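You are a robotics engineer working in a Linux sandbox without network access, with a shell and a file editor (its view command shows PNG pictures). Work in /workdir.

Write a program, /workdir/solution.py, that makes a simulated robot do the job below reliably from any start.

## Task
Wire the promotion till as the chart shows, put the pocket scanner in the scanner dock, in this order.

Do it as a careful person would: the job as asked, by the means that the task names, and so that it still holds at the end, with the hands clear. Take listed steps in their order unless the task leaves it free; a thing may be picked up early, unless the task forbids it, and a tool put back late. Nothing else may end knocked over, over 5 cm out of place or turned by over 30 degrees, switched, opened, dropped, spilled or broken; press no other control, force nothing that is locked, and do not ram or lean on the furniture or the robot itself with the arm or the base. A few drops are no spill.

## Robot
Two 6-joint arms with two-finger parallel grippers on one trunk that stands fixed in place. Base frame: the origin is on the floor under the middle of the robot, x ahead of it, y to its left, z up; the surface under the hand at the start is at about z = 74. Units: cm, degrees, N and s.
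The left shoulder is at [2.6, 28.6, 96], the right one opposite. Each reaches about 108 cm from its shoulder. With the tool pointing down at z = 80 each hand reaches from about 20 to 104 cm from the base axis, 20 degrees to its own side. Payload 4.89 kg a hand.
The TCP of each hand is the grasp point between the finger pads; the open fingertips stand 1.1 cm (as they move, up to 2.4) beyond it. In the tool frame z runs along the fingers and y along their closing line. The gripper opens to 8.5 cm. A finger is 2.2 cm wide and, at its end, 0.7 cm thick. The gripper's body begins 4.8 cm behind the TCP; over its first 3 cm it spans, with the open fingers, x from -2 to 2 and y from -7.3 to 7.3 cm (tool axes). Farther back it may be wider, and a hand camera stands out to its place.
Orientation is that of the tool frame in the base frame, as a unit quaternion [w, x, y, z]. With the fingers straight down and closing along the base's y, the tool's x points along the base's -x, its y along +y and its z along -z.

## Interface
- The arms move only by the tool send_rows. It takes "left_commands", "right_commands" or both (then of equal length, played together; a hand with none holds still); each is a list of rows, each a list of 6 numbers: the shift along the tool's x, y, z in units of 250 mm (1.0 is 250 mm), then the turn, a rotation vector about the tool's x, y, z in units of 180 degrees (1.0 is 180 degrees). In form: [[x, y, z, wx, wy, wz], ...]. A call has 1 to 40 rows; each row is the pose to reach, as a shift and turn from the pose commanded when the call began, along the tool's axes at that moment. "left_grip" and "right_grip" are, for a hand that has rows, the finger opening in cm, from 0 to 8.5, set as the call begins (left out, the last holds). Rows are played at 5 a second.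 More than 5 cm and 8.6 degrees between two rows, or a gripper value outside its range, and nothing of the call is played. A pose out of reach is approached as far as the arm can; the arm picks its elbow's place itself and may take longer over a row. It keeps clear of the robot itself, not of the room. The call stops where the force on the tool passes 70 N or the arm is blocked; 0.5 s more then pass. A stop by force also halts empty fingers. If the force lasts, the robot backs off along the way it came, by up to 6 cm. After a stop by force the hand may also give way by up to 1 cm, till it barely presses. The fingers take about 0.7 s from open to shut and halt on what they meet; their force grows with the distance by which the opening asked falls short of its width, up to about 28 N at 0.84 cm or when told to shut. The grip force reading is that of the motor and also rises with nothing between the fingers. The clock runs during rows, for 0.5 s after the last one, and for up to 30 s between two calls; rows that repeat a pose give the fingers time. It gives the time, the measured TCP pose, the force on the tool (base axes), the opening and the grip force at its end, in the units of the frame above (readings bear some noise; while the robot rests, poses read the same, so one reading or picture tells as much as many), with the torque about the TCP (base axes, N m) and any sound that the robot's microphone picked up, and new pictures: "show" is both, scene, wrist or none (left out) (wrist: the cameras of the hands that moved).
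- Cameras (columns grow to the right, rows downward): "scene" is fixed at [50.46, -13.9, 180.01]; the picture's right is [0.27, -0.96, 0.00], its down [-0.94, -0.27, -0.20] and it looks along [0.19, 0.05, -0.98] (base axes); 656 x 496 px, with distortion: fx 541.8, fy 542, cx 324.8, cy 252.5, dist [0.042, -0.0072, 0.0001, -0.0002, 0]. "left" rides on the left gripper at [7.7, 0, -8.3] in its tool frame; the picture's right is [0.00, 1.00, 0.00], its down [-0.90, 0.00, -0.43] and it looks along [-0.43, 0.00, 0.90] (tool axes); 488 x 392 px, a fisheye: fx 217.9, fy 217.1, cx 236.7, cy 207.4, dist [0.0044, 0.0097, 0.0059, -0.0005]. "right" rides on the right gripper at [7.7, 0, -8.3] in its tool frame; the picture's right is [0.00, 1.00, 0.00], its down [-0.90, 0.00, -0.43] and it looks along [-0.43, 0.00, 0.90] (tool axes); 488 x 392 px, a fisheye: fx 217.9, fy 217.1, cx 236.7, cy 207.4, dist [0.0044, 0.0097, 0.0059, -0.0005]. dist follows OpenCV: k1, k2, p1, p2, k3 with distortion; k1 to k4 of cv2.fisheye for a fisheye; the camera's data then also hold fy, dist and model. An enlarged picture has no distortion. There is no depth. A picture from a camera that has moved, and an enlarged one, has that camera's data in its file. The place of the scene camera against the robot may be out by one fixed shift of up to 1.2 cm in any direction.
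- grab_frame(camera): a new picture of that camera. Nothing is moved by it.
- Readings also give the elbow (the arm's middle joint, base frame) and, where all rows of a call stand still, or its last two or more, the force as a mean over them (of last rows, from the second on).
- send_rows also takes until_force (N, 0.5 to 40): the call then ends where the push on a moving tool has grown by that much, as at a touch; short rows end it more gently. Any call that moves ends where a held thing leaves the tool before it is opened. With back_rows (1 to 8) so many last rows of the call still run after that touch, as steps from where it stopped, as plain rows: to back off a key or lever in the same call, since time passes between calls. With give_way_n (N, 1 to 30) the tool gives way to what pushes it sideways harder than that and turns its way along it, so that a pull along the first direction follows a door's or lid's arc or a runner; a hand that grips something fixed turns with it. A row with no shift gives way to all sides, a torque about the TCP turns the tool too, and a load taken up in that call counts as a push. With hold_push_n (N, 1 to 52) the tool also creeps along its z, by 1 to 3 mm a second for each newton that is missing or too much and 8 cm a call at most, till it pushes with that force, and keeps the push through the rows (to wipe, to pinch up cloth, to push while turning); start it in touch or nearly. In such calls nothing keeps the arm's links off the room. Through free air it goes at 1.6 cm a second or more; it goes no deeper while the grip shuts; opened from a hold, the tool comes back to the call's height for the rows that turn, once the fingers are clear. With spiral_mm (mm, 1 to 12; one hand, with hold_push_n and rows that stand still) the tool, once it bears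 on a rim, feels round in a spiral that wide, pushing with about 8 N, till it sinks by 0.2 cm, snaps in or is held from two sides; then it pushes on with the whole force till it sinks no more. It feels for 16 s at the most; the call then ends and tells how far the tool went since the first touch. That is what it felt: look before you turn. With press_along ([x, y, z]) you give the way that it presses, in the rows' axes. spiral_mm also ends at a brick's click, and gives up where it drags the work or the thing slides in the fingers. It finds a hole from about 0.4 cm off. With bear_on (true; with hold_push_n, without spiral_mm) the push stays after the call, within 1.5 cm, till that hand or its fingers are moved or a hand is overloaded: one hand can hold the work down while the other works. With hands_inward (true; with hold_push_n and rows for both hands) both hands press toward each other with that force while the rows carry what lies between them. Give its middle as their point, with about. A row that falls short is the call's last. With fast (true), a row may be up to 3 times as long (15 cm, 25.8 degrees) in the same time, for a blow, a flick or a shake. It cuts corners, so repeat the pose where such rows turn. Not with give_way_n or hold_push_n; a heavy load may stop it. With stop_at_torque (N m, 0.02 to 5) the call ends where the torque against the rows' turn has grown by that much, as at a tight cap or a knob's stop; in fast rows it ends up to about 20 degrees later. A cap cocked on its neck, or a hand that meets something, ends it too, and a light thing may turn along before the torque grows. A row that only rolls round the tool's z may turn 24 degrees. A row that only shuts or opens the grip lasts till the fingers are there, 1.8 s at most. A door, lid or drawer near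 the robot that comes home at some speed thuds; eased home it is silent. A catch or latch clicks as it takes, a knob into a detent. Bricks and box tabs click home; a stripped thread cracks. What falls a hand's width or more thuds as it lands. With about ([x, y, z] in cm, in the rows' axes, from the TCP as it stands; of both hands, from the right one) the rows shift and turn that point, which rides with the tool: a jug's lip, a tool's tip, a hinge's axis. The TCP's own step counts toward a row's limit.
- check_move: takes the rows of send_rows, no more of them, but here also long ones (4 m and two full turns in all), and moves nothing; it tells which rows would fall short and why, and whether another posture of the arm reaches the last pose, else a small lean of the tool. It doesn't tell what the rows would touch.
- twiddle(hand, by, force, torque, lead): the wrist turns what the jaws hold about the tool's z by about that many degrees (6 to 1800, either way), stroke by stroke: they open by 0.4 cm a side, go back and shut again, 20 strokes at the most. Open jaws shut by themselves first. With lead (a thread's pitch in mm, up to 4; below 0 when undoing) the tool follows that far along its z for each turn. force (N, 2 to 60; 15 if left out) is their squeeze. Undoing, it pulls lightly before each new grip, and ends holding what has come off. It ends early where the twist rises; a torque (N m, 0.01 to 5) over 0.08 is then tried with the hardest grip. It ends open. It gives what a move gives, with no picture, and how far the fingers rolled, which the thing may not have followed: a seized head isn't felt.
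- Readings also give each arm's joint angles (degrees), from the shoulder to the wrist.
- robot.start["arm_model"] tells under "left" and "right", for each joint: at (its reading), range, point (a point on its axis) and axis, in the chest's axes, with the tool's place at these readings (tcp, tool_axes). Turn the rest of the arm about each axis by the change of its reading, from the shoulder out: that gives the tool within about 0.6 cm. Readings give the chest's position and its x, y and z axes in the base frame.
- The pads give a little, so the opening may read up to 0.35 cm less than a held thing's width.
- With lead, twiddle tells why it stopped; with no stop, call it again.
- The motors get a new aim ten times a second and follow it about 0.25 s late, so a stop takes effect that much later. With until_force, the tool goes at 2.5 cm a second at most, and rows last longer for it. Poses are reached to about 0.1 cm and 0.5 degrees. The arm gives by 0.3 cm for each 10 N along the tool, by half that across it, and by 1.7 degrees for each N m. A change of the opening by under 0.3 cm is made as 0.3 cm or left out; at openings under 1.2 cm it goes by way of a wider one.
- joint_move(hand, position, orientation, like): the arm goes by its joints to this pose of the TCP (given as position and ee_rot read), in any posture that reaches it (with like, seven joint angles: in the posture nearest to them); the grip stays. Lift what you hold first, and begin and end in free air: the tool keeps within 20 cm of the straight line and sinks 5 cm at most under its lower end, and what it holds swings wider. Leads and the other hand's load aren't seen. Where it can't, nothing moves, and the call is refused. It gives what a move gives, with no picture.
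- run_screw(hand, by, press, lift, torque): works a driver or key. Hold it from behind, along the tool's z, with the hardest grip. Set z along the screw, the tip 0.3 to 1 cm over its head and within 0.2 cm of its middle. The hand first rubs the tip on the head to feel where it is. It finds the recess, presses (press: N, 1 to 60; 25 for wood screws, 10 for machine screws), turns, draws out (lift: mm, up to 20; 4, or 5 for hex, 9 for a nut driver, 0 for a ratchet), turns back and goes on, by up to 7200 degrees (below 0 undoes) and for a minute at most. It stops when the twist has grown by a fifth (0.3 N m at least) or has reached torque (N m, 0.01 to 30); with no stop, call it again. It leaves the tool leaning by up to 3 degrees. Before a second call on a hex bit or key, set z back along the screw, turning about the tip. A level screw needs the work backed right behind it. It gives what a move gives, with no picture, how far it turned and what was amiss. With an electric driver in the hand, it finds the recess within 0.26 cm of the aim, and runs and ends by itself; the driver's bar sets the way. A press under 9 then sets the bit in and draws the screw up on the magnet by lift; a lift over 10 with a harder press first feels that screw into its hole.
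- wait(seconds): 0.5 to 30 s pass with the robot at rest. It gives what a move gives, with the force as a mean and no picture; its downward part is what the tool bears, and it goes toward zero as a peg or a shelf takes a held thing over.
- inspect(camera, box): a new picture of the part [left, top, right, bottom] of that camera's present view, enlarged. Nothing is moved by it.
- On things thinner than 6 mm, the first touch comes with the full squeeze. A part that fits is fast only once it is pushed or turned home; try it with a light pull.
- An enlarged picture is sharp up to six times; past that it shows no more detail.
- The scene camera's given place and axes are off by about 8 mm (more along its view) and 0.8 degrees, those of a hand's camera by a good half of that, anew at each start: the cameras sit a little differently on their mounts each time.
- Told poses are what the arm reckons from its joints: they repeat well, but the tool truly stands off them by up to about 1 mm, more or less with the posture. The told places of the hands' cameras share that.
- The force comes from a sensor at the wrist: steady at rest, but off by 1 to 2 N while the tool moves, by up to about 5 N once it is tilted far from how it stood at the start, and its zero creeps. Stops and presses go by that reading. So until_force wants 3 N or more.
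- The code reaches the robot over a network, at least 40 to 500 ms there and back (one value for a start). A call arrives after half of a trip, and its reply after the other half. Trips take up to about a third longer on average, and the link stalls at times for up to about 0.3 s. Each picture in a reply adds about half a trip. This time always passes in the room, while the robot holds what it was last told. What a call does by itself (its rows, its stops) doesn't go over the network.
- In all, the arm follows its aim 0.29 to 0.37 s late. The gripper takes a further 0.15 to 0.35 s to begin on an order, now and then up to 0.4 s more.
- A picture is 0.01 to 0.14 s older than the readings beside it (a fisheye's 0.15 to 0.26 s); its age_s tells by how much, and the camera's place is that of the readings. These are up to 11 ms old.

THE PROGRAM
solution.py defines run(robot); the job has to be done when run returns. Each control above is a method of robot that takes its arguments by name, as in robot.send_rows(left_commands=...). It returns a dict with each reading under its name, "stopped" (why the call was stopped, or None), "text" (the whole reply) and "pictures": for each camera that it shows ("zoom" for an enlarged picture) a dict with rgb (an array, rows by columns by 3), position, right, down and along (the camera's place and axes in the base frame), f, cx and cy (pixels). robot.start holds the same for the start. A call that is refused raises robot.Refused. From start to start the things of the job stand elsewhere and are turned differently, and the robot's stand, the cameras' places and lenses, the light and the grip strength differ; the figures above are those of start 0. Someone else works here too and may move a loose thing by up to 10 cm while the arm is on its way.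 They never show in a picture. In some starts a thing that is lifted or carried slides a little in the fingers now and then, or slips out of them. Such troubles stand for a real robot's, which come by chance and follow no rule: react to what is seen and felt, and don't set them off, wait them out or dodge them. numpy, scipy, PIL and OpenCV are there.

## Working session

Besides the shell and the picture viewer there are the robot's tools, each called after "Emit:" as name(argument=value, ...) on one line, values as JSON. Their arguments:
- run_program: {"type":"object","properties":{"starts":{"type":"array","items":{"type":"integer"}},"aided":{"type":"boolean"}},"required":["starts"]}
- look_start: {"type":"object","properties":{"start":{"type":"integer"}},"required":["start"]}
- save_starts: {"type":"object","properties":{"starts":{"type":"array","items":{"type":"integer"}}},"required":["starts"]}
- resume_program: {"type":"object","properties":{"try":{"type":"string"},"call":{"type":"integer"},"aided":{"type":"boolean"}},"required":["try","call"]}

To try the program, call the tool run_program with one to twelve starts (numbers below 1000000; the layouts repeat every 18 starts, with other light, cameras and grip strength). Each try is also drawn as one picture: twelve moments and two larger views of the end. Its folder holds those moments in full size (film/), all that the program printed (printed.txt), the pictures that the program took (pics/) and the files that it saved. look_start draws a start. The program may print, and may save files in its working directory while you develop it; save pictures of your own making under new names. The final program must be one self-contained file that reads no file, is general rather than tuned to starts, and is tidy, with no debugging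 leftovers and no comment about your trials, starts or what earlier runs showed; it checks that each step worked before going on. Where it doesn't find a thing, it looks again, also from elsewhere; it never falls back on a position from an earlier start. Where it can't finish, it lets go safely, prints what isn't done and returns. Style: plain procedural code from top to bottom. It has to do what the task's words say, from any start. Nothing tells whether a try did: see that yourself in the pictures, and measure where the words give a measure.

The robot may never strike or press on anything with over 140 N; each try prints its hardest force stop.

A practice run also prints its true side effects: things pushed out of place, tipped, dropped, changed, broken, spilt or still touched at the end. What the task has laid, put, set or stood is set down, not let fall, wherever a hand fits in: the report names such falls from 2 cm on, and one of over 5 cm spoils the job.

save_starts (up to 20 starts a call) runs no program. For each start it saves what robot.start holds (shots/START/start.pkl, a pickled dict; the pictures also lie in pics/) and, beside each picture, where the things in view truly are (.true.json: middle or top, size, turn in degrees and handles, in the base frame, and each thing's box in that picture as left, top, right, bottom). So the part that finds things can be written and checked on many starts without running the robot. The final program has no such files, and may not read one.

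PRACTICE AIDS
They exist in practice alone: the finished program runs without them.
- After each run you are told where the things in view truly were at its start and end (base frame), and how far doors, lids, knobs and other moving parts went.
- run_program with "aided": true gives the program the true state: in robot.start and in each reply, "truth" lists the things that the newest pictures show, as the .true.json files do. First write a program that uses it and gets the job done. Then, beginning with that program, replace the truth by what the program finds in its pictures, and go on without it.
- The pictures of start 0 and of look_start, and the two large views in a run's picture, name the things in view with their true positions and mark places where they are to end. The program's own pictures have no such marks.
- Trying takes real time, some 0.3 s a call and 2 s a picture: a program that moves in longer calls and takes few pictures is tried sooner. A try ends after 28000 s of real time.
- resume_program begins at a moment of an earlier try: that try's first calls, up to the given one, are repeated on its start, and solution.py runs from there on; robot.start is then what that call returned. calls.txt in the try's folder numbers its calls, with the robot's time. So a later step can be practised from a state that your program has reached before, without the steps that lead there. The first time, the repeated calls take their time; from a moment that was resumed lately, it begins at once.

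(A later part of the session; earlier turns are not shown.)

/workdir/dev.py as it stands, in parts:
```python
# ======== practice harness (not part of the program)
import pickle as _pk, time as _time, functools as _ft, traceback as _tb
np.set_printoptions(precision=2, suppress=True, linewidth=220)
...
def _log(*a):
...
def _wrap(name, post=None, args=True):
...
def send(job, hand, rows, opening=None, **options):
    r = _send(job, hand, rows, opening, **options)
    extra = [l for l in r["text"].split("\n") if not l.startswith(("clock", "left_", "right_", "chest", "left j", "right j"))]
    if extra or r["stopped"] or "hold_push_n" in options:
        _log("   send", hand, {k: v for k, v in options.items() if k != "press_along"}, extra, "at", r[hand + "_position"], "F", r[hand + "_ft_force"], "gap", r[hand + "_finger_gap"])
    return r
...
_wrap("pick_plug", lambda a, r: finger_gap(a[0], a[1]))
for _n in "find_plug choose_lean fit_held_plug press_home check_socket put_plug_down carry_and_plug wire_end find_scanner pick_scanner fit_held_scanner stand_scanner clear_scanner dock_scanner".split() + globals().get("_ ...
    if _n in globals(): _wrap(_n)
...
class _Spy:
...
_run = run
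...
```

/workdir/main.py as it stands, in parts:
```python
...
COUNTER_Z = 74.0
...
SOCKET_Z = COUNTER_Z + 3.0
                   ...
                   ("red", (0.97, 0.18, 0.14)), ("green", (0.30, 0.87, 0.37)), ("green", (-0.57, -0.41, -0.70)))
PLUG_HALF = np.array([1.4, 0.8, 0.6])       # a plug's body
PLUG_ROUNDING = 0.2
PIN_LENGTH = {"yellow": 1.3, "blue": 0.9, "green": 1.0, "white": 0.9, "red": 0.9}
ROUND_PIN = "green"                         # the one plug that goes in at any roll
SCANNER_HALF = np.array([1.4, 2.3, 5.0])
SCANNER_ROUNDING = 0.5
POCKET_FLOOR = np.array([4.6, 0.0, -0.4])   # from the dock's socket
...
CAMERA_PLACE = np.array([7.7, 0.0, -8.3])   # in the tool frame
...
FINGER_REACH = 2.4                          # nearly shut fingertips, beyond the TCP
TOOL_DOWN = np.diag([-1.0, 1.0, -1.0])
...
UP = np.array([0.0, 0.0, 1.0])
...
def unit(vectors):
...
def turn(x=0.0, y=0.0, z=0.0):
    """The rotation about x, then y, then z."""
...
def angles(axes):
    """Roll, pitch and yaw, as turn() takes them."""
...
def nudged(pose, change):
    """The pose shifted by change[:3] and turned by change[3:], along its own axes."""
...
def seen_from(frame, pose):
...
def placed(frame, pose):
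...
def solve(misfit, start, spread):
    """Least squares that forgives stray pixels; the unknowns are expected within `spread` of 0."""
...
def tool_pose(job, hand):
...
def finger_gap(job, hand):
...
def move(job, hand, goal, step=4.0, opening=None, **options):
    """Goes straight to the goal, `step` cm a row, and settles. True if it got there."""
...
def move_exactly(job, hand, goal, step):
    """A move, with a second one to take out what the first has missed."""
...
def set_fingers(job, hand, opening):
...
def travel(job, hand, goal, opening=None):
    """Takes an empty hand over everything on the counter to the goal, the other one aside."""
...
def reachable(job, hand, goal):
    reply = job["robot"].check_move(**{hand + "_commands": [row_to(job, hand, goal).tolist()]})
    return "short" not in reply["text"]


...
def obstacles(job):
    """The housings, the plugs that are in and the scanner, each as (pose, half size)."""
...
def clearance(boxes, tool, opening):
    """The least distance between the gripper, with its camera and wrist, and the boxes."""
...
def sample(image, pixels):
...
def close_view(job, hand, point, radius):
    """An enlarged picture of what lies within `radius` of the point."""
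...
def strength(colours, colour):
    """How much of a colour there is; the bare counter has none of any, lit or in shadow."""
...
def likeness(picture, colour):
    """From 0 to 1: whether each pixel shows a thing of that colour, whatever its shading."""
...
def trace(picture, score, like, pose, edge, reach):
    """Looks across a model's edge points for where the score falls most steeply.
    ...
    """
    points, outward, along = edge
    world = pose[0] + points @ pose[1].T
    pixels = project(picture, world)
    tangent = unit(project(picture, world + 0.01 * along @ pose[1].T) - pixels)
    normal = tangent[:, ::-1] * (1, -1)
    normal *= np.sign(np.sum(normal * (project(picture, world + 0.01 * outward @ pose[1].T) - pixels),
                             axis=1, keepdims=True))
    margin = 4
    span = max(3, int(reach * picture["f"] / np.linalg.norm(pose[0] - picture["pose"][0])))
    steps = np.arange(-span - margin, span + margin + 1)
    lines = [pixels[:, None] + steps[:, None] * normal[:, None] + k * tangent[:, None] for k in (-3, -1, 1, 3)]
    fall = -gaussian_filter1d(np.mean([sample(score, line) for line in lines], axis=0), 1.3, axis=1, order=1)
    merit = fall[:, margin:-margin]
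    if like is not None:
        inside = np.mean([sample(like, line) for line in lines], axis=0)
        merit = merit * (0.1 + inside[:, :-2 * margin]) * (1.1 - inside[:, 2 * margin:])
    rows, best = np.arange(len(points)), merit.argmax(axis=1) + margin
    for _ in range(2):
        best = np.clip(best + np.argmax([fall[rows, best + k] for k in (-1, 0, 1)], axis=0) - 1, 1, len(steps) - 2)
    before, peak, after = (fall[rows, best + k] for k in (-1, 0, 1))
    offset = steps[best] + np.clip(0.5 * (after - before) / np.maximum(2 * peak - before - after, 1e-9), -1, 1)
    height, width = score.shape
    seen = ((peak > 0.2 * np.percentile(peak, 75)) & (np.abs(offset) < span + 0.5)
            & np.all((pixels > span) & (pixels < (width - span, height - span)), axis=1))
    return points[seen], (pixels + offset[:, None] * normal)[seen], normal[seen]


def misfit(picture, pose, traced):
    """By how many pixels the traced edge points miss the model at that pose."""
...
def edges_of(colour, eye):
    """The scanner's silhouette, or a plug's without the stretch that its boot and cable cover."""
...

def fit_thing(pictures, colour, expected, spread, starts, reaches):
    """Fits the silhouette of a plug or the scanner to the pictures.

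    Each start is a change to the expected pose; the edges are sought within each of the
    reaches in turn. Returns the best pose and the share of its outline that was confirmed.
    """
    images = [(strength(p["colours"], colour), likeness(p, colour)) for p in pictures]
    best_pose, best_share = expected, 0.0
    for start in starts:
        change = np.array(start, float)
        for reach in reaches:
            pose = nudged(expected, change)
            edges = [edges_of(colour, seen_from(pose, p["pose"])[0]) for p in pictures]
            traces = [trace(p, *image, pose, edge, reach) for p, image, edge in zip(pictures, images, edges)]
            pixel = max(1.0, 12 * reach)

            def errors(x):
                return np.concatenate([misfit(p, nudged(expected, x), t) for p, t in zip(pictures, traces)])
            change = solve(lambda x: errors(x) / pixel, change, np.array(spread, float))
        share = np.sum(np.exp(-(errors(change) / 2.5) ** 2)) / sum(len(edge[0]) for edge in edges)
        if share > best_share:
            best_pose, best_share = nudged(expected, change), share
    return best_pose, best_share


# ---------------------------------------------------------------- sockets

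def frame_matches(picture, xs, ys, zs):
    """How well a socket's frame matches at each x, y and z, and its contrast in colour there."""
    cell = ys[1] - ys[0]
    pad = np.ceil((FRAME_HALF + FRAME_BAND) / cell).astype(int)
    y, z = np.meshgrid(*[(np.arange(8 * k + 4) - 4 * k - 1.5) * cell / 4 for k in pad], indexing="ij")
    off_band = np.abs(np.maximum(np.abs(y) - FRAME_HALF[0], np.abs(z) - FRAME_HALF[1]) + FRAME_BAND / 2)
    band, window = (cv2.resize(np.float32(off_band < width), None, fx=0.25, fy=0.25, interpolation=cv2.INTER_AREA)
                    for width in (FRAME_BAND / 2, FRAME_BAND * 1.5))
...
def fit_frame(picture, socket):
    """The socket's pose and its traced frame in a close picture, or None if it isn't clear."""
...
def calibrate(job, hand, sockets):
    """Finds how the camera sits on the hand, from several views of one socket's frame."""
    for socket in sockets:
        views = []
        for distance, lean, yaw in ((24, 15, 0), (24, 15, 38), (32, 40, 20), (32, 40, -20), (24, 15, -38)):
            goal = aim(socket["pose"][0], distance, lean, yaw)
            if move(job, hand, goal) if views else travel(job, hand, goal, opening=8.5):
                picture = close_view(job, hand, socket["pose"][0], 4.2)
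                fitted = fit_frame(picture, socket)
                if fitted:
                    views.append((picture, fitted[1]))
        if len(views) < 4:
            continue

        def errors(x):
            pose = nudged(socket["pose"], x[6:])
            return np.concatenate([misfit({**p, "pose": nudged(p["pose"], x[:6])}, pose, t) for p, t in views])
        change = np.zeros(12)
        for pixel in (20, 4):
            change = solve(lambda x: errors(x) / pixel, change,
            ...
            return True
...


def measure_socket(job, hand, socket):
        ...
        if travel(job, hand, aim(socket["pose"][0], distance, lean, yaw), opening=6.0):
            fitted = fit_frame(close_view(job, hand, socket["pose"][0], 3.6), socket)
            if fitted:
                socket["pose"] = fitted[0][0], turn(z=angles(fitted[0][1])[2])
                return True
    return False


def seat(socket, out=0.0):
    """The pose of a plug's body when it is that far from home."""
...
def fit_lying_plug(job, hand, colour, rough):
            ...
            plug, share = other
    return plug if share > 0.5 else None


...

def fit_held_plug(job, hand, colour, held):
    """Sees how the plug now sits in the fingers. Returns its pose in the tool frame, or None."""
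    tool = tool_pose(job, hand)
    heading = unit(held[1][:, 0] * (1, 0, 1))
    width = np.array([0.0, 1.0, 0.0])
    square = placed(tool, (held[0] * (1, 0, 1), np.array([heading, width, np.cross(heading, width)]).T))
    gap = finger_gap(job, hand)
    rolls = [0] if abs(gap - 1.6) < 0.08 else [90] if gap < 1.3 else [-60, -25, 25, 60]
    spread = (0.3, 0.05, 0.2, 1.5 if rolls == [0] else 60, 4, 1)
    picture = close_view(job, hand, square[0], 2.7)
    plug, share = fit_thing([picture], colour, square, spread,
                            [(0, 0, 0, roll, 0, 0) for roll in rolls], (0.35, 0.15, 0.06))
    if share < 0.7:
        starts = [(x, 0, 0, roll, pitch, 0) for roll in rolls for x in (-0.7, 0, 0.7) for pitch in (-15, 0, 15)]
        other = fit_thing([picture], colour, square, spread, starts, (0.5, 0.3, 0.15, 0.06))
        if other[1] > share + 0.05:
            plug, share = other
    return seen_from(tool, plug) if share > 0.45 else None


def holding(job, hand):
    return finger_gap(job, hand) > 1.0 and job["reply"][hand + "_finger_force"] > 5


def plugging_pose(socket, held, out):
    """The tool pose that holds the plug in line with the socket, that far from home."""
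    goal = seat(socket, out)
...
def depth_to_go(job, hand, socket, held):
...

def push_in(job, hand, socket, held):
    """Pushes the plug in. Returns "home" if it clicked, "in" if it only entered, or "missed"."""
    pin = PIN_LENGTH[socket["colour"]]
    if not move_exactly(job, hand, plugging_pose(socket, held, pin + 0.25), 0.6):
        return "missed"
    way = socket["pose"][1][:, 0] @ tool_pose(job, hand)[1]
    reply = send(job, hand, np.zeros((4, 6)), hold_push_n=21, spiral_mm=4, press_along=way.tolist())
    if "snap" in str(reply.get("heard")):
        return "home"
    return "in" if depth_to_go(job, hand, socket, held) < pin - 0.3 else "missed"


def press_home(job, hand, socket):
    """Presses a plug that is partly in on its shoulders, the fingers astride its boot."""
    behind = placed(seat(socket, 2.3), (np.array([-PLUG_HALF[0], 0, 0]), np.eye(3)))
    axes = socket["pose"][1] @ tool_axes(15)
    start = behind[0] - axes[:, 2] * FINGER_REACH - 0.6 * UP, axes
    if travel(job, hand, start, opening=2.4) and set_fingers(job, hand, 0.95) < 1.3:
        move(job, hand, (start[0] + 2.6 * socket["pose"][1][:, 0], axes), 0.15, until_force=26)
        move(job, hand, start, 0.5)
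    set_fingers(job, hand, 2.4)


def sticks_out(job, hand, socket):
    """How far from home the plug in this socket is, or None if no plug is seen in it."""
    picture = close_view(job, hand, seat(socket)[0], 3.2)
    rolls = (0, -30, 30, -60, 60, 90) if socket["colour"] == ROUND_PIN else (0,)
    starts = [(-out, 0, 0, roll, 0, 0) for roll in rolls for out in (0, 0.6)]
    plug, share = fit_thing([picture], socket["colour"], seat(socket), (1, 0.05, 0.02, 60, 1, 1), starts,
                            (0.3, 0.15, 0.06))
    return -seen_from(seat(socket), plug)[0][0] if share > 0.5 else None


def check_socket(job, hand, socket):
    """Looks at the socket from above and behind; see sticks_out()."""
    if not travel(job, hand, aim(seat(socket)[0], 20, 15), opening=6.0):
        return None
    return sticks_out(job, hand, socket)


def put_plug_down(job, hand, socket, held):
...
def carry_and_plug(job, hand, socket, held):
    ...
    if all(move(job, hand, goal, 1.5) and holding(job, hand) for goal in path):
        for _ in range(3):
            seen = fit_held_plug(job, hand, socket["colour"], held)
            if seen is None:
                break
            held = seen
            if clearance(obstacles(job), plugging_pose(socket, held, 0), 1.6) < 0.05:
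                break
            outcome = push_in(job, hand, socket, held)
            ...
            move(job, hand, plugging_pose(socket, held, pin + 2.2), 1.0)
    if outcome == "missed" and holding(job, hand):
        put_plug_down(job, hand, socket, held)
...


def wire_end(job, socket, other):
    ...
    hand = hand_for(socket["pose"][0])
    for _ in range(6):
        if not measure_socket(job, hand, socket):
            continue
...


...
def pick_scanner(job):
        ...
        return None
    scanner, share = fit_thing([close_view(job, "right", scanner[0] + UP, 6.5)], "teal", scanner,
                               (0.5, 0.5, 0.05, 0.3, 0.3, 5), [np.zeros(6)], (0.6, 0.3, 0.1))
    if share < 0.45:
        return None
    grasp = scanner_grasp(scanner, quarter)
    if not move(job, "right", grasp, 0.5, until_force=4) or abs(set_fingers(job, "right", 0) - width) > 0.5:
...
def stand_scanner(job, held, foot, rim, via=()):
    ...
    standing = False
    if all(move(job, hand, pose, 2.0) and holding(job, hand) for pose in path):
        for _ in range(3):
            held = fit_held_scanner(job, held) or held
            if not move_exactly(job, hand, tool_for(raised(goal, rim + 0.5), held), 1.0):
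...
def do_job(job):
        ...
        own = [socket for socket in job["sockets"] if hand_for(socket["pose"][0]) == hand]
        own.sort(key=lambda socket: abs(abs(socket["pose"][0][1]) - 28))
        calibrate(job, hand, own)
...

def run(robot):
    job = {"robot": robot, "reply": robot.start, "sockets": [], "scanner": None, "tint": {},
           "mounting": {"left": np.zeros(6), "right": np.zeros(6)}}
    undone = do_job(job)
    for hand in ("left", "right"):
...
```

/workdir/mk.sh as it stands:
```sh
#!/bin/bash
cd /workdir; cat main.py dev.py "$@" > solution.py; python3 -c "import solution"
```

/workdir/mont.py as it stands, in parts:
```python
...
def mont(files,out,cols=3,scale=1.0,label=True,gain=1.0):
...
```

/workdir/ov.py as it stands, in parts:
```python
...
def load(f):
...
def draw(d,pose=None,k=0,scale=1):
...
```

```bash
cd /workdir && python3 - <<'E'
s=open('main.py').read()
s=s.replace('PLUG_HALF = np.array([1.4, 0.8, 0.6])       # a','PLUG_HALF = np.array([1.4, 0.79, 0.6])      # a').replace('PLUG_ROUNDING = 0.2\n','PLUG_ROUNDING = 0.22\n').replace('SCANNER_ROUNDING = 0.5','SCANNER_ROUNDING = 0.7')
old=s[s.index('def fit_thing'):s.index('# ---------------------------------------------------------------- sockets')]
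new='''def fit_thing(pictures, colour, expected, spread, starts, reaches):
    """Fits the silhouette of a plug or the scanner to the pictures.

    Each start is a change to the expected pose; the edges are sought within each of the
    reaches in turn. Returns the best pose and the share of its outline that was confirmed.
    The size is left a little free, as light and blur make a thing look larger or smaller.
    """
    images = [(strength(p["colours"], colour), likeness(p, colour)) for p in pictures]
    best_pose, best_share = expected, 0.0
    for start in starts:
        change = np.array([*start, 0], float)
        for reach in reaches:
            pose = nudged(expected, change[:6])
            edges = [edges_of(colour, seen_from(pose, p["pose"])[0]) for p in pictures]
            traces = [trace(p, *image, (pose[0], pose[1] * (1 + change[6])), edge, reach)
                      for p, image, edge in zip(pictures, images, edges)]

            def errors(x):
                position, axes = nudged(expected, x[:6])
                return np.concatenate([misfit(p, (position, axes * (1 + x[6])), t) for p, t in zip(pictures, traces)])
            change = solve(lambda x: errors(x) / max(1.0, 12 * reach), change, np.array([*spread, 0.012]))
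        share = np.sum(np.exp(-(errors(change) / 2.5) ** 2)) / sum(len(edge[0]) for edge in edges)
        if share > best_share:
            best_pose, best_share = nudged(expected, change[:6]), share
    return best_pose, best_share


def at_height(picture, pose, z):
    """The pose slid along the camera's line of sight to that height."""
    sight = pose[0] - picture["pose"][0]
    return pose[0] + sight * (z - pose[0][2]) / sight[2], pose[1]


'''
s=s.replace(old,new)
open('main.py','w').write(s)
E
cat > t5.py <<'E'
import glob,pickle,numpy as np,main as M,ov,sys
from main import *
from mont import mont
np.set_printoptions(precision=2,suppress=True,linewidth=200)
D=[]
for f in sorted(glob.glob('runs/008_start*/fit*.pkl')):
    d=pickle.load(open(f,'rb'))
    if d['who']=='fit_held_plug' and len(d['starts'])==1:
        d['f']=f
        for p in d['pics']: p['colours']=p['colours'].astype(np.float32)
        D.append(d)
D=D[::2]
def truth(d):
    t=d['truth']; A=turn(z=angles(d['expected'][1])[2])
    return np.array([t['centre'][0]-(PIN_LENGTH[d['colour']]-1)/2,d['expected'][0][1],t['centre'][2]]),A
def run(spread,reaches,label=''):
  for pert in ((0,0,0,0,0,0),(0,0,.4,0,0,0),(.5,0,0,0,0,0),(0,0,0,0,10,0)):
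    E=[]
    for d in D:
        T=truth(d)
        pose,share=fit_thing(d['pics'],d['colour'],nudged(T,np.array(pert,float)),spread,[np.zeros(6)],reaches)
        r=seen_from(T,pose); d['pose']=pose;d['share']=share
        E.append([*r[0],*angles(r[1]),r[0][2]+2.3*r[1][2,0],share])
    E=np.array(E); print(label,pert,'mean',E.mean(0),'sd',E.std(0),'max',np.abs(E[:,6]).max().round(2))
    if not any(pert): 
        w=np.argsort(-np.abs(E[:,6]))[:6]; mont([ov.draw(D[i]) for i in w],'v/a.png',3,1); print(E[w])
if __name__=='__main__':
    print(len(D)); run((0.3,0.05,0.2,1.5,4,1),(0.35,0.15,0.06))
E
python3 t5.py
```

```text
44
 (0, 0, 0, 0, 0, 0) mean [ 0.11  0.04 -0.13  0.09 -1.89  0.38 -0.06  0.63] sd [0.09 0.05 0.1  0.74 1.58 2.25 0.07 0.06] max 0.29
[[ 0.14 -0.02 -0.41 -0.18 -2.89  2.62 -0.29  0.55]
 [-0.03 -0.04 -0.27 -0.15 -1.79  2.85 -0.19  0.56]
 [ 0.21  0.05 -0.31 -1.59 -2.93  4.3  -0.19  0.71]
 [ 0.22 -0.07 -0.34  0.02 -3.9  -0.46 -0.18  0.71]
 [ 0.14  0.02 -0.39  0.4  -5.78  2.57 -0.16  0.59]
 [ 0.01 -0.03 -0.22  0.19 -1.99  2.68 -0.14  0.52]]
 (0, 0, 0.4, 0, 0, 0) mean [ 0.07  0.02  0.24 -0.15 -0.16 -1.07  0.24  0.57] sd [0.21 0.06 0.25 1.24 3.13 3.17 0.2  0.08] max 1.05
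 (0.5, 0, 0, 0, 0, 0) mean [ 0.25  0.03 -0.04  0.09  0.11 -0.3  -0.05  0.59] sd [0.2  0.05 0.19 1.3  4.63 2.51 0.19 0.08] max 0.5
 (0, 0, 0, 0, 10, 0) mean [ 0.04  0.04 -0.04  0.02  1.25  0.13 -0.09  0.59] sd [0.15 0.06 0.16 0.89 4.91 2.21 0.12 0.09] max 0.53
```

View /workdir/v/a.png

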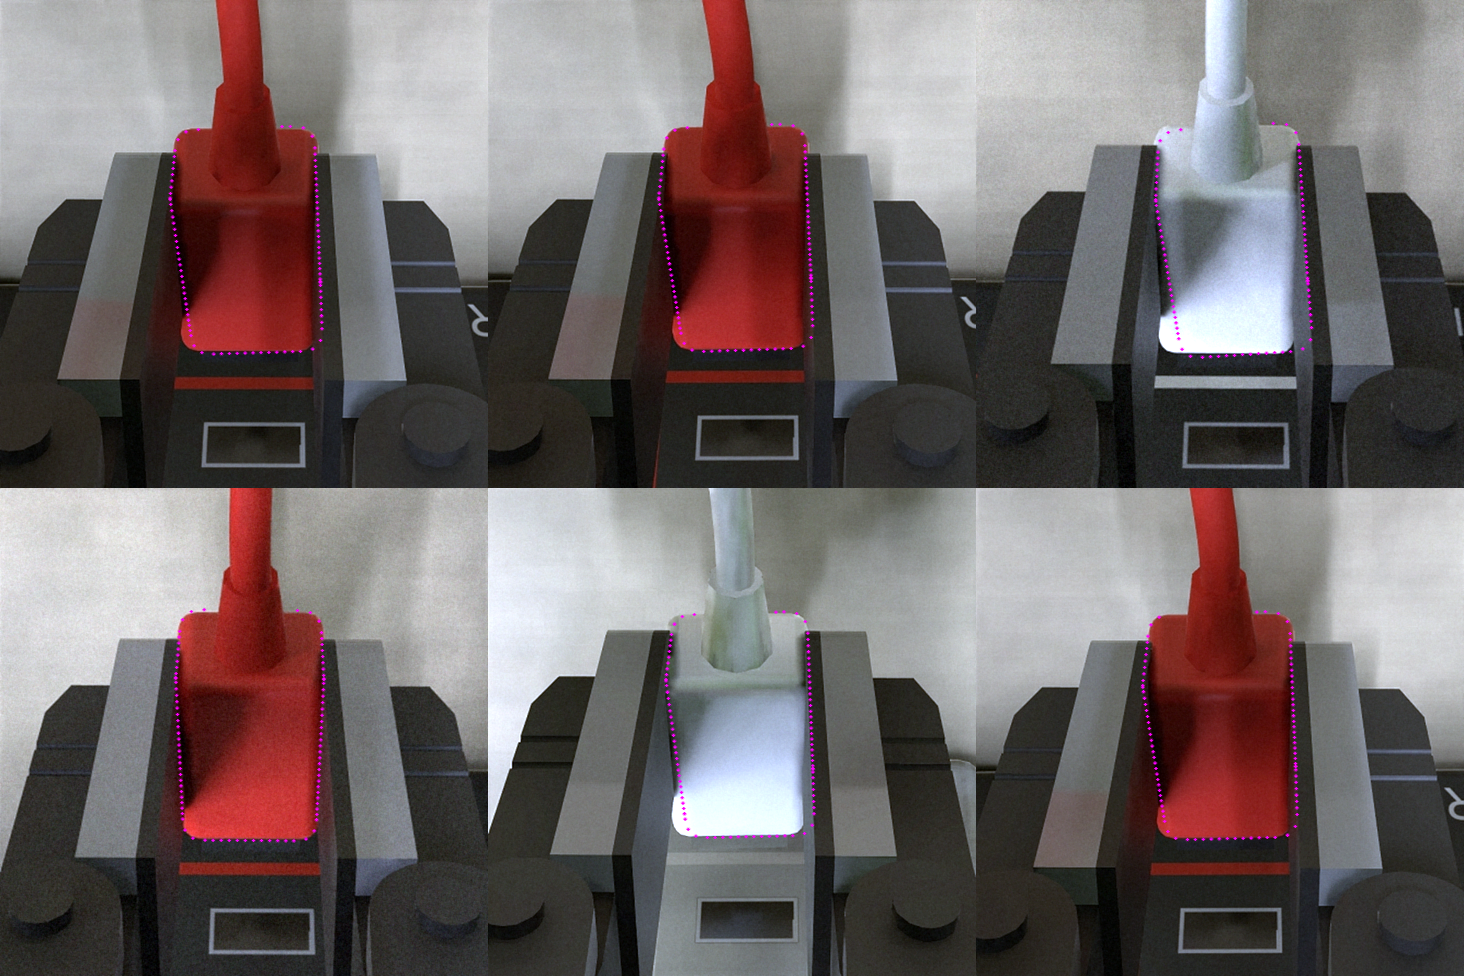

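```bash
cd /workdir && cat > t6.py <<'E'
import t5,main,inspect
from t5 import *
src=inspect.getsource(main.trace)
for name,rep in (('base',None),('sharp1.5',1.5),('sharp1.8',1.8)):
    s=src
    if rep:
        s=s.replace("    fall = -gaussian_filter1d(np.mean([sample(score, line) for line in lines], axis=0), 1.3, axis=1, order=1)\n","    profile=np.mean([sample(score, line) for line in lines], axis=0)\n    fall,broad = (-gaussian_filter1d(profile, w, axis=1, order=1) for w in (1.3,4))\n")
        s=s.replace("seen = ((peak > 0.2",f"seen = ((peak>{rep}*broad[rows,best])&(peak > 0.2").replace("margin = 4","margin = 8")
    exec(s,main.__dict__)
    run((0.3,0.05,0.2,0.1,4,0.1),(0.5,0.25,0.12,0.06),name)
E
python3 t6.py | grep -v '^ *\['
```

```text
base (0, 0, 0, 0, 0, 0) mean [ 0.15  0.04 -0.17  0.01 -2.59 -0.06 -0.06  0.58] sd [0.11 0.05 0.1  0.02 1.78 0.07 0.07 0.09] max 0.24
base (0, 0, 0.4, 0, 0, 0) mean [ 0.02  0.03 -0.    0.02 -1.17 -0.05  0.04  0.56] sd [0.13 0.06 0.14 0.02 2.26 0.07 0.08 0.1 ] max 0.33
base (0.5, 0, 0, 0, 0, 0) mean [ 0.23  0.04 -0.2   0.01 -2.16 -0.05 -0.11  0.57] sd [0.13 0.06 0.14 0.02 2.59 0.07 0.08 0.1 ] max 0.38
base (0, 0, 0, 0, 10, 0) mean [ 0.12  0.03 -0.12  0.01 -0.8  -0.05 -0.09  0.56] sd [0.12 0.06 0.1  0.01 3.04 0.07 0.13 0.1 ] max 0.78
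sharp1.5 (0, 0, 0, 0, 0, 0) mean [ 0.13  0.03 -0.15  0.02 -2.08 -0.05 -0.07  0.55] sd [0.12 0.06 0.11 0.02 1.77 0.07 0.07 0.09] max 0.28
sharp1.5 (0, 0, 0.4, 0, 0, 0) mean [ 0.02  0.03 -0.    0.02 -0.87 -0.05  0.03  0.52] sd [0.15 0.06 0.15 0.02 2.8  0.07 0.09 0.11] max 0.46
sharp1.5 (0.5, 0, 0, 0, 0, 0) mean [ 0.22  0.03 -0.2   0.02 -2.2  -0.05 -0.11  0.54] sd [0.14 0.06 0.14 0.02 2.28 0.07 0.07 0.09] max 0.34
sharp1.5 (0, 0, 0, 0, 10, 0) mean [ 0.07  0.04 -0.1   0.01 -0.39 -0.04 -0.08  0.52] sd [0.14 0.06 0.11 0.02 2.95 0.07 0.11 0.11] max 0.56
sharp1.8 (0, 0, 0, 0, 0, 0) mean [ 0.01  0.04 -0.05  0.01 -0.24 -0.02 -0.04  0.4 ] sd [0.19 0.06 0.15 0.02 2.41 0.06 0.08 0.07] max 0.25
sharp1.8 (0, 0, 0.4, 0, 0, 0) mean [-0.16  0.05  0.13  0.    1.19 -0.01  0.09  0.38] sd [0.26 0.06 0.18 0.02 2.77 0.06 0.13 0.07] max 0.5
sharp1.8 (0.5, 0, 0, 0, 0, 0) mean [ 0.1   0.04 -0.1   0.01 -0.58 -0.02 -0.08  0.39] sd [0.19 0.06 0.17 0.02 2.47 0.06 0.09 0.07] max 0.26
sharp1.8 (0, 0, 0, 0, 10, 0) mean [-0.09  0.05  0.04  0.    1.82 -0.02 -0.04  0.38] sd [0.26 0.05 0.21 0.01 3.9  0.05 0.11 0.07] max 0.43
```

View /workdir/v/a.png

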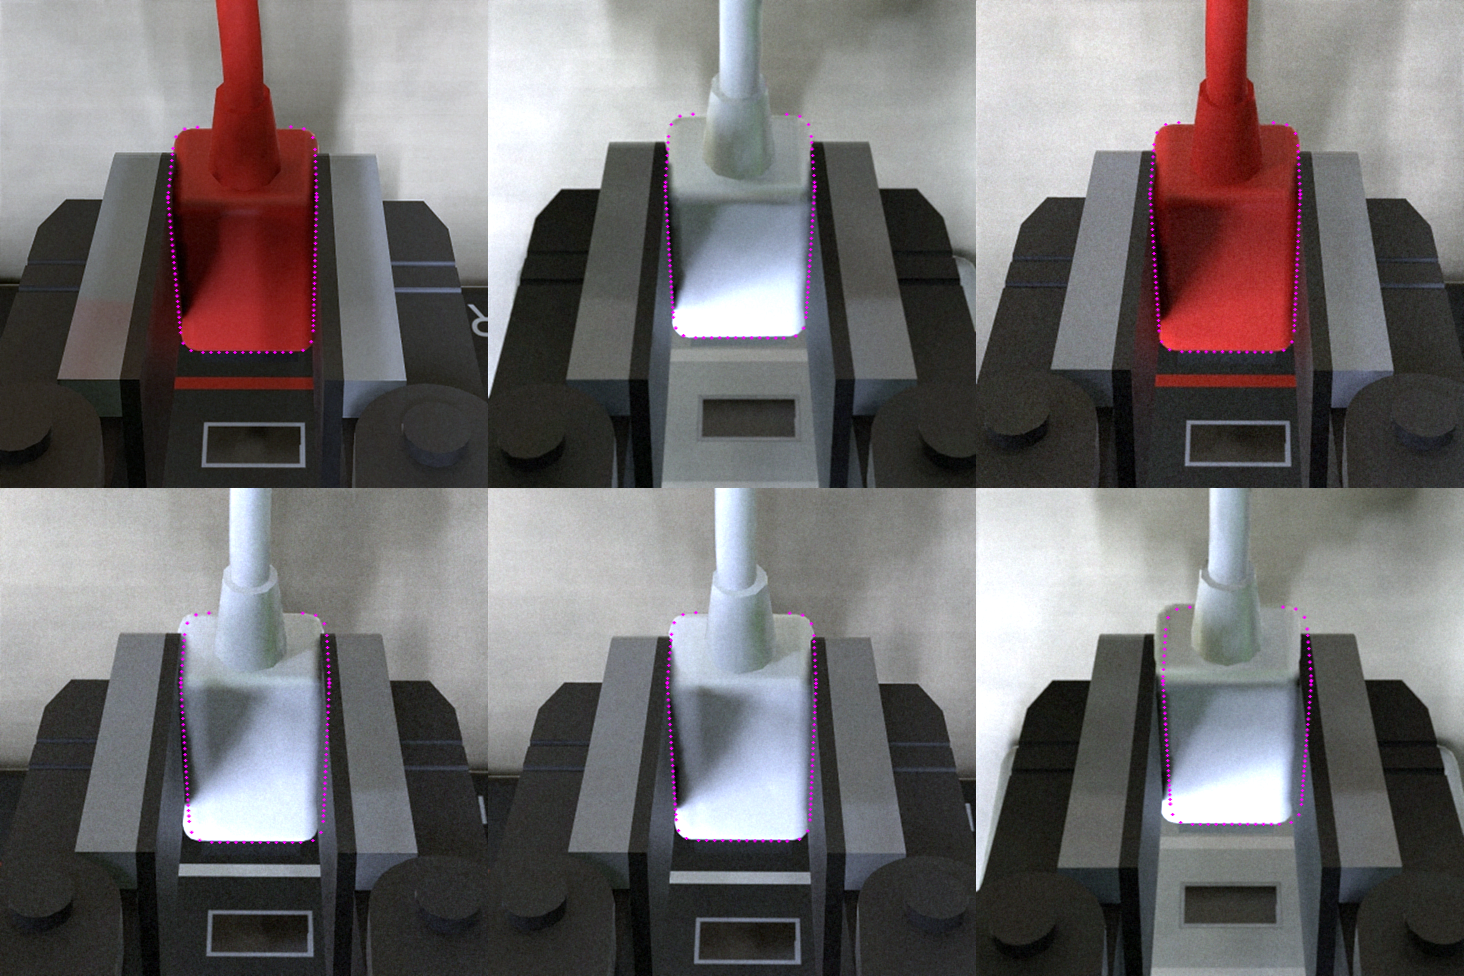

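```bash
cd /workdir && python3 - <<'E'
s=open('main.py').read()
def swap(a,b,new):
    global s
    i=s.index(a); j=s.index(b,i)
    s=s[:i]+new+s[j:]
def rep(a,b):
    global s
    assert s.count(a)==1,(a,s.count(a))
    s=s.replace(a,b)
swap('def at_height','# ---------------------------------------------------------------- sockets','''def along_sight(eye, pose, direction, distance):
    """The pose slid along the line of sight till it has come that far in the given direction."""
    sight = pose[0] - eye
    return pose[0] + sight * distance / (sight @ direction), pose[1]


def resting(picture, pose, half, rounding):
    """Settles a box that was seen just above or below the counter onto it."""
    height = pose[0][2] - np.abs(pose[1][2]) @ (half - rounding) - rounding - COUNTER_Z
    return along_sight(picture["pose"][0], pose, UP, -height) if height < 0.2 else pose


''')
rep('''    images = [(strength(p["colours"], colour), likeness(p, colour)) for p in pictures]
''','''    images = [(strength(p["colours"], colour) + (colour == "white") * 0.2 * np.minimum(p["colours"][..., 2], 0.45),
               likeness(p, colour)) for p in pictures]
''')
rep('''            fitted = fit_frame(close_view(job, hand, socket["pose"][0], 3.6), socket)
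            if fitted:
                socket["pose"] = fitted[0][0], turn(z=angles(fitted[0][1])[2])
''','''            picture = close_view(job, hand, socket["pose"][0], 3.6)
            fitted = fit_frame(picture, socket)
            if fitted:
                position, axes = along_sight(picture["pose"][0], fitted[0], UP, SOCKET_Z - fitted[0][0][2])
                socket["pose"] = position, turn(z=angles(axes)[2])
''')
rep("((24, 15, 0), (24, 15, 38), (32, 40, 20), (32, 40, -20), (24, 15, -38))","((23, 15, 0), (23, 15, 40), (34, 40, 25), (34, 15, 0), (34, 40, -25), (23, 15, -40))")
rep("if len(views) < 4:","if len(views) < 5:")
rep("own.sort(key=lambda socket: abs(abs(socket[\"pose\"][0][1]) - 28))","own.sort(key=lambda socket: (socket[\"colour\"] == \"white\", abs(abs(socket[\"pose\"][0][1]) - 28)))")
rep("    return plug if share > 0.5 else None\n","    return resting(picture, plug, PLUG_HALF, PLUG_ROUNDING) if share > 0.6 else None\n")
swap('def fit_held_plug','def holding','''def fit_held_plug(job, hand, colour, held):
    """Sees how the plug now sits in the fingers. Returns its pose in the tool frame, or None."""
    tool = tool_pose(job, hand)
    heading = unit(held[1][:, 0] * (1, 0, 1))
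    width = np.array([0.0, 1.0, 0.0])
    square = placed(tool, (held[0] * (1, 0, 1), np.array([heading, width, np.cross(heading, width)]).T))
    gap = finger_gap(job, hand)
    rolls = [0] if abs(gap - 1.6) < 0.08 else [90, -90] if gap < 1.3 else [-60, -25, 25, 60]
    spread = (0.3, 0.05, 0.2, 0.1, 4, 0.1) if rolls == [0] else (0.3, 0.05, 0.2, 60, 4, 0.1)
    picture = close_view(job, hand, square[0], 2.7)
    plug, share = fit_thing([picture], colour, square, spread,
                            [(0, 0, 0, roll, 0, 0) for roll in rolls], (0.5, 0.25, 0.12, 0.06))
    if share < 0.45:
        starts = [(x, 0, 0, roll, pitch, 0) for roll in rolls for x in (-0.9, 0, 0.9) for pitch in (-15, 0, 15)]
        plug, share = fit_thing([picture], colour, square, spread, starts, (0.5, 0.25, 0.12, 0.06))
    return seen_from(tool, plug) if share > 0.35 else None


def has_slid(held, seen):
    """Whether the plug's ends are seen anywhere else than where they were taken."""
    ends = np.array([(1, 0, 1), (-1, 0, -1)]) * PLUG_HALF
    before, now = (unit(position + ends @ axes.T - CAMERA_PLACE) for position, axes in (held, seen))
    return np.degrees(np.linalg.norm(now - before, axis=1)).max() > 0.6


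''')
swap('def push_in','def sticks_out','''def push_in(job, hand, socket, held):
    """Feels the plug into the socket and pushes it home.

    Returns "home" if it clicked, "in" if it only entered, else "missed".
    """
    pin = PIN_LENGTH[socket["colour"]]
    inward = socket["pose"][1][:, 0]
    for tries_left in (3, 2, 1, 0):
        if clearance(obstacles(job), plugging_pose(socket, held, 0), 1.6) < 0.05:
            return "missed"
        move_exactly(job, hand, plugging_pose(socket, held, pin + 0.5), 0.6)
        move(job, hand, plugging_pose(socket, held, -0.2), 0.08, until_force=5)
        entered = depth_to_go(job, hand, socket, held) < pin - 0.25
        if entered or not tries_left:
            break
        # The pin bears on the rim, which tells how far from the camera the plug is.
        seen = fit_held_plug(job, hand, socket["colour"], held)
        if seen is None:
            return "missed"
        tool = tool_pose(job, hand)
        seen = along_sight(CAMERA_PLACE, seen, inward @ tool[1], depth_to_go(job, hand, socket, seen) - pin)
        position, axes = seen_from(socket["pose"], placed(tool, seen))
        if np.linalg.norm((position + axes[:, 0] * (PLUG_HALF[0] + pin))[1:]) < 0.1:
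            break
        held = seen
        move(job, hand, (tool[0] - 0.5 * inward, tool[1]), 0.3)
    position, axes = tool_pose(job, hand)
    move(job, hand, (position + 1.3 * inward, axes), 0.1, until_force=22)
    if "snap" in str(job["reply"].get("heard")):
        return "home"
    return "in" if entered else "missed"


def press_home(job, hand, socket):
    """Presses a plug that is partly in on its shoulders, the fingers astride its boot."""
    start = placed(seat(socket, 2.3), (np.array([-PLUG_HALF[0], 0, FINGER_REACH - 0.6]), TOOL_DOWN))
    if travel(job, hand, start, opening=2.4) and set_fingers(job, hand, 0.85) < 1.3:
        move(job, hand, (start[0] + 2.4 * socket["pose"][1][:, 0], start[1]), 0.12, until_force=30)
    set_fingers(job, hand, 2.4)
    position, axes = tool_pose(job, hand)
    move(job, hand, (position - 0.6 * socket["pose"][1][:, 0], axes), 0.5)


''')
rep("plug)[0][0] if share > 0.5 else None","plug)[0][0] if share > 0.7 else None")
swap('''        for _ in range(3):
            seen = fit_held_plug''','''    if outcome == "missed" and holding''','''        seen = fit_held_plug(job, hand, socket["colour"], held)
        if seen is not None:
            if has_slid(held, seen) or abs(finger_gap(job, hand) - 1.6) > 0.08:
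                held = seen
            outcome = push_in(job, hand, socket, held)
''')
rep('''    scanner, share = fit_thing([close_view(job, "right", scanner[0] + UP, 6.5)], "teal", scanner,
                               (0.5, 0.5, 0.05, 0.3, 0.3, 5), [np.zeros(6)], (0.6, 0.3, 0.1))
    if share < 0.45:
        return None
''','''    picture = close_view(job, "right", scanner[0] + UP, 6.5)
    scanner, share = fit_thing([picture], "teal", scanner, (0.5, 0.5, 0.05, 0.1, 0.1, 5), [np.zeros(6)], (0.6, 0.3, 0.1))
    if share < 0.45:
        return None
    scanner = resting(picture, scanner, SCANNER_HALF, SCANNER_ROUNDING)
''')
rep("for pose in path):\n        for _ in range(3):\n            held = fit_held_scanner","for pose in path):\n        for _ in range(3):\n            held = fit_held_scanner")
rep('all(move(job, hand, pose, 2.0) and holding(job, hand) for pose in path)','all(move(job, hand, pose, 1.2) and holding(job, hand) for pose in path)')
rep('''    return "short" not in reply["text"]''','''    return "every row is in reach" in reply["text"]''')
rep("    for _ in range(6):\n        if not measure_socket","    for _ in range(5):\n        if not measure_socket")
open('main.py','w').write(s)
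s=open('dev.py').read()
rep('''_log("   send", hand, {k: v for k, v in options.items() if k != "press_along"}, extra,''','''_log("   send", hand, options.get("until_force", ""), [_re.sub(r"stopped in row (\\d+) .*?: (.{22}).*", r"STOP\\1 \\2", e) for e in extra],''')
rep('''or "hold_push_n" in options''','''or "until_force" in options''')
rep("import pickle as _pk,","import re as _re, pickle as _pk,")
rep('''"gap", r[hand + "_finger_gap"])''','''"gap", r[hand + "_finger_gap"], r[hand + "_finger_force"])''')
rep('''for _n in "find_plug choose_lean''','''_wrap("depth_to_go")
_slid = has_slid
def has_slid(held, seen):
    ends = np.array([(1, 0, 1), (-1, 0, -1)]) * PLUG_HALF
    before, now = (unit(position + ends @ axes.T - CAMERA_PLACE) for position, axes in (held, seen))
    _log("slid?", np.degrees(np.linalg.norm(now - before, axis=1)), _slid(held, seen))
    return _slid(held, seen)
for _n in "find_plug''')
rep('''def run(robot):
    _run(_Spy(robot))''','''def run(robot):
    _run(_Spy(robot))
    print("\\n" + " " * 2500)''')
open('dev.py','w').write(s)
E
./mk.sh
```

```text
(no output)
```

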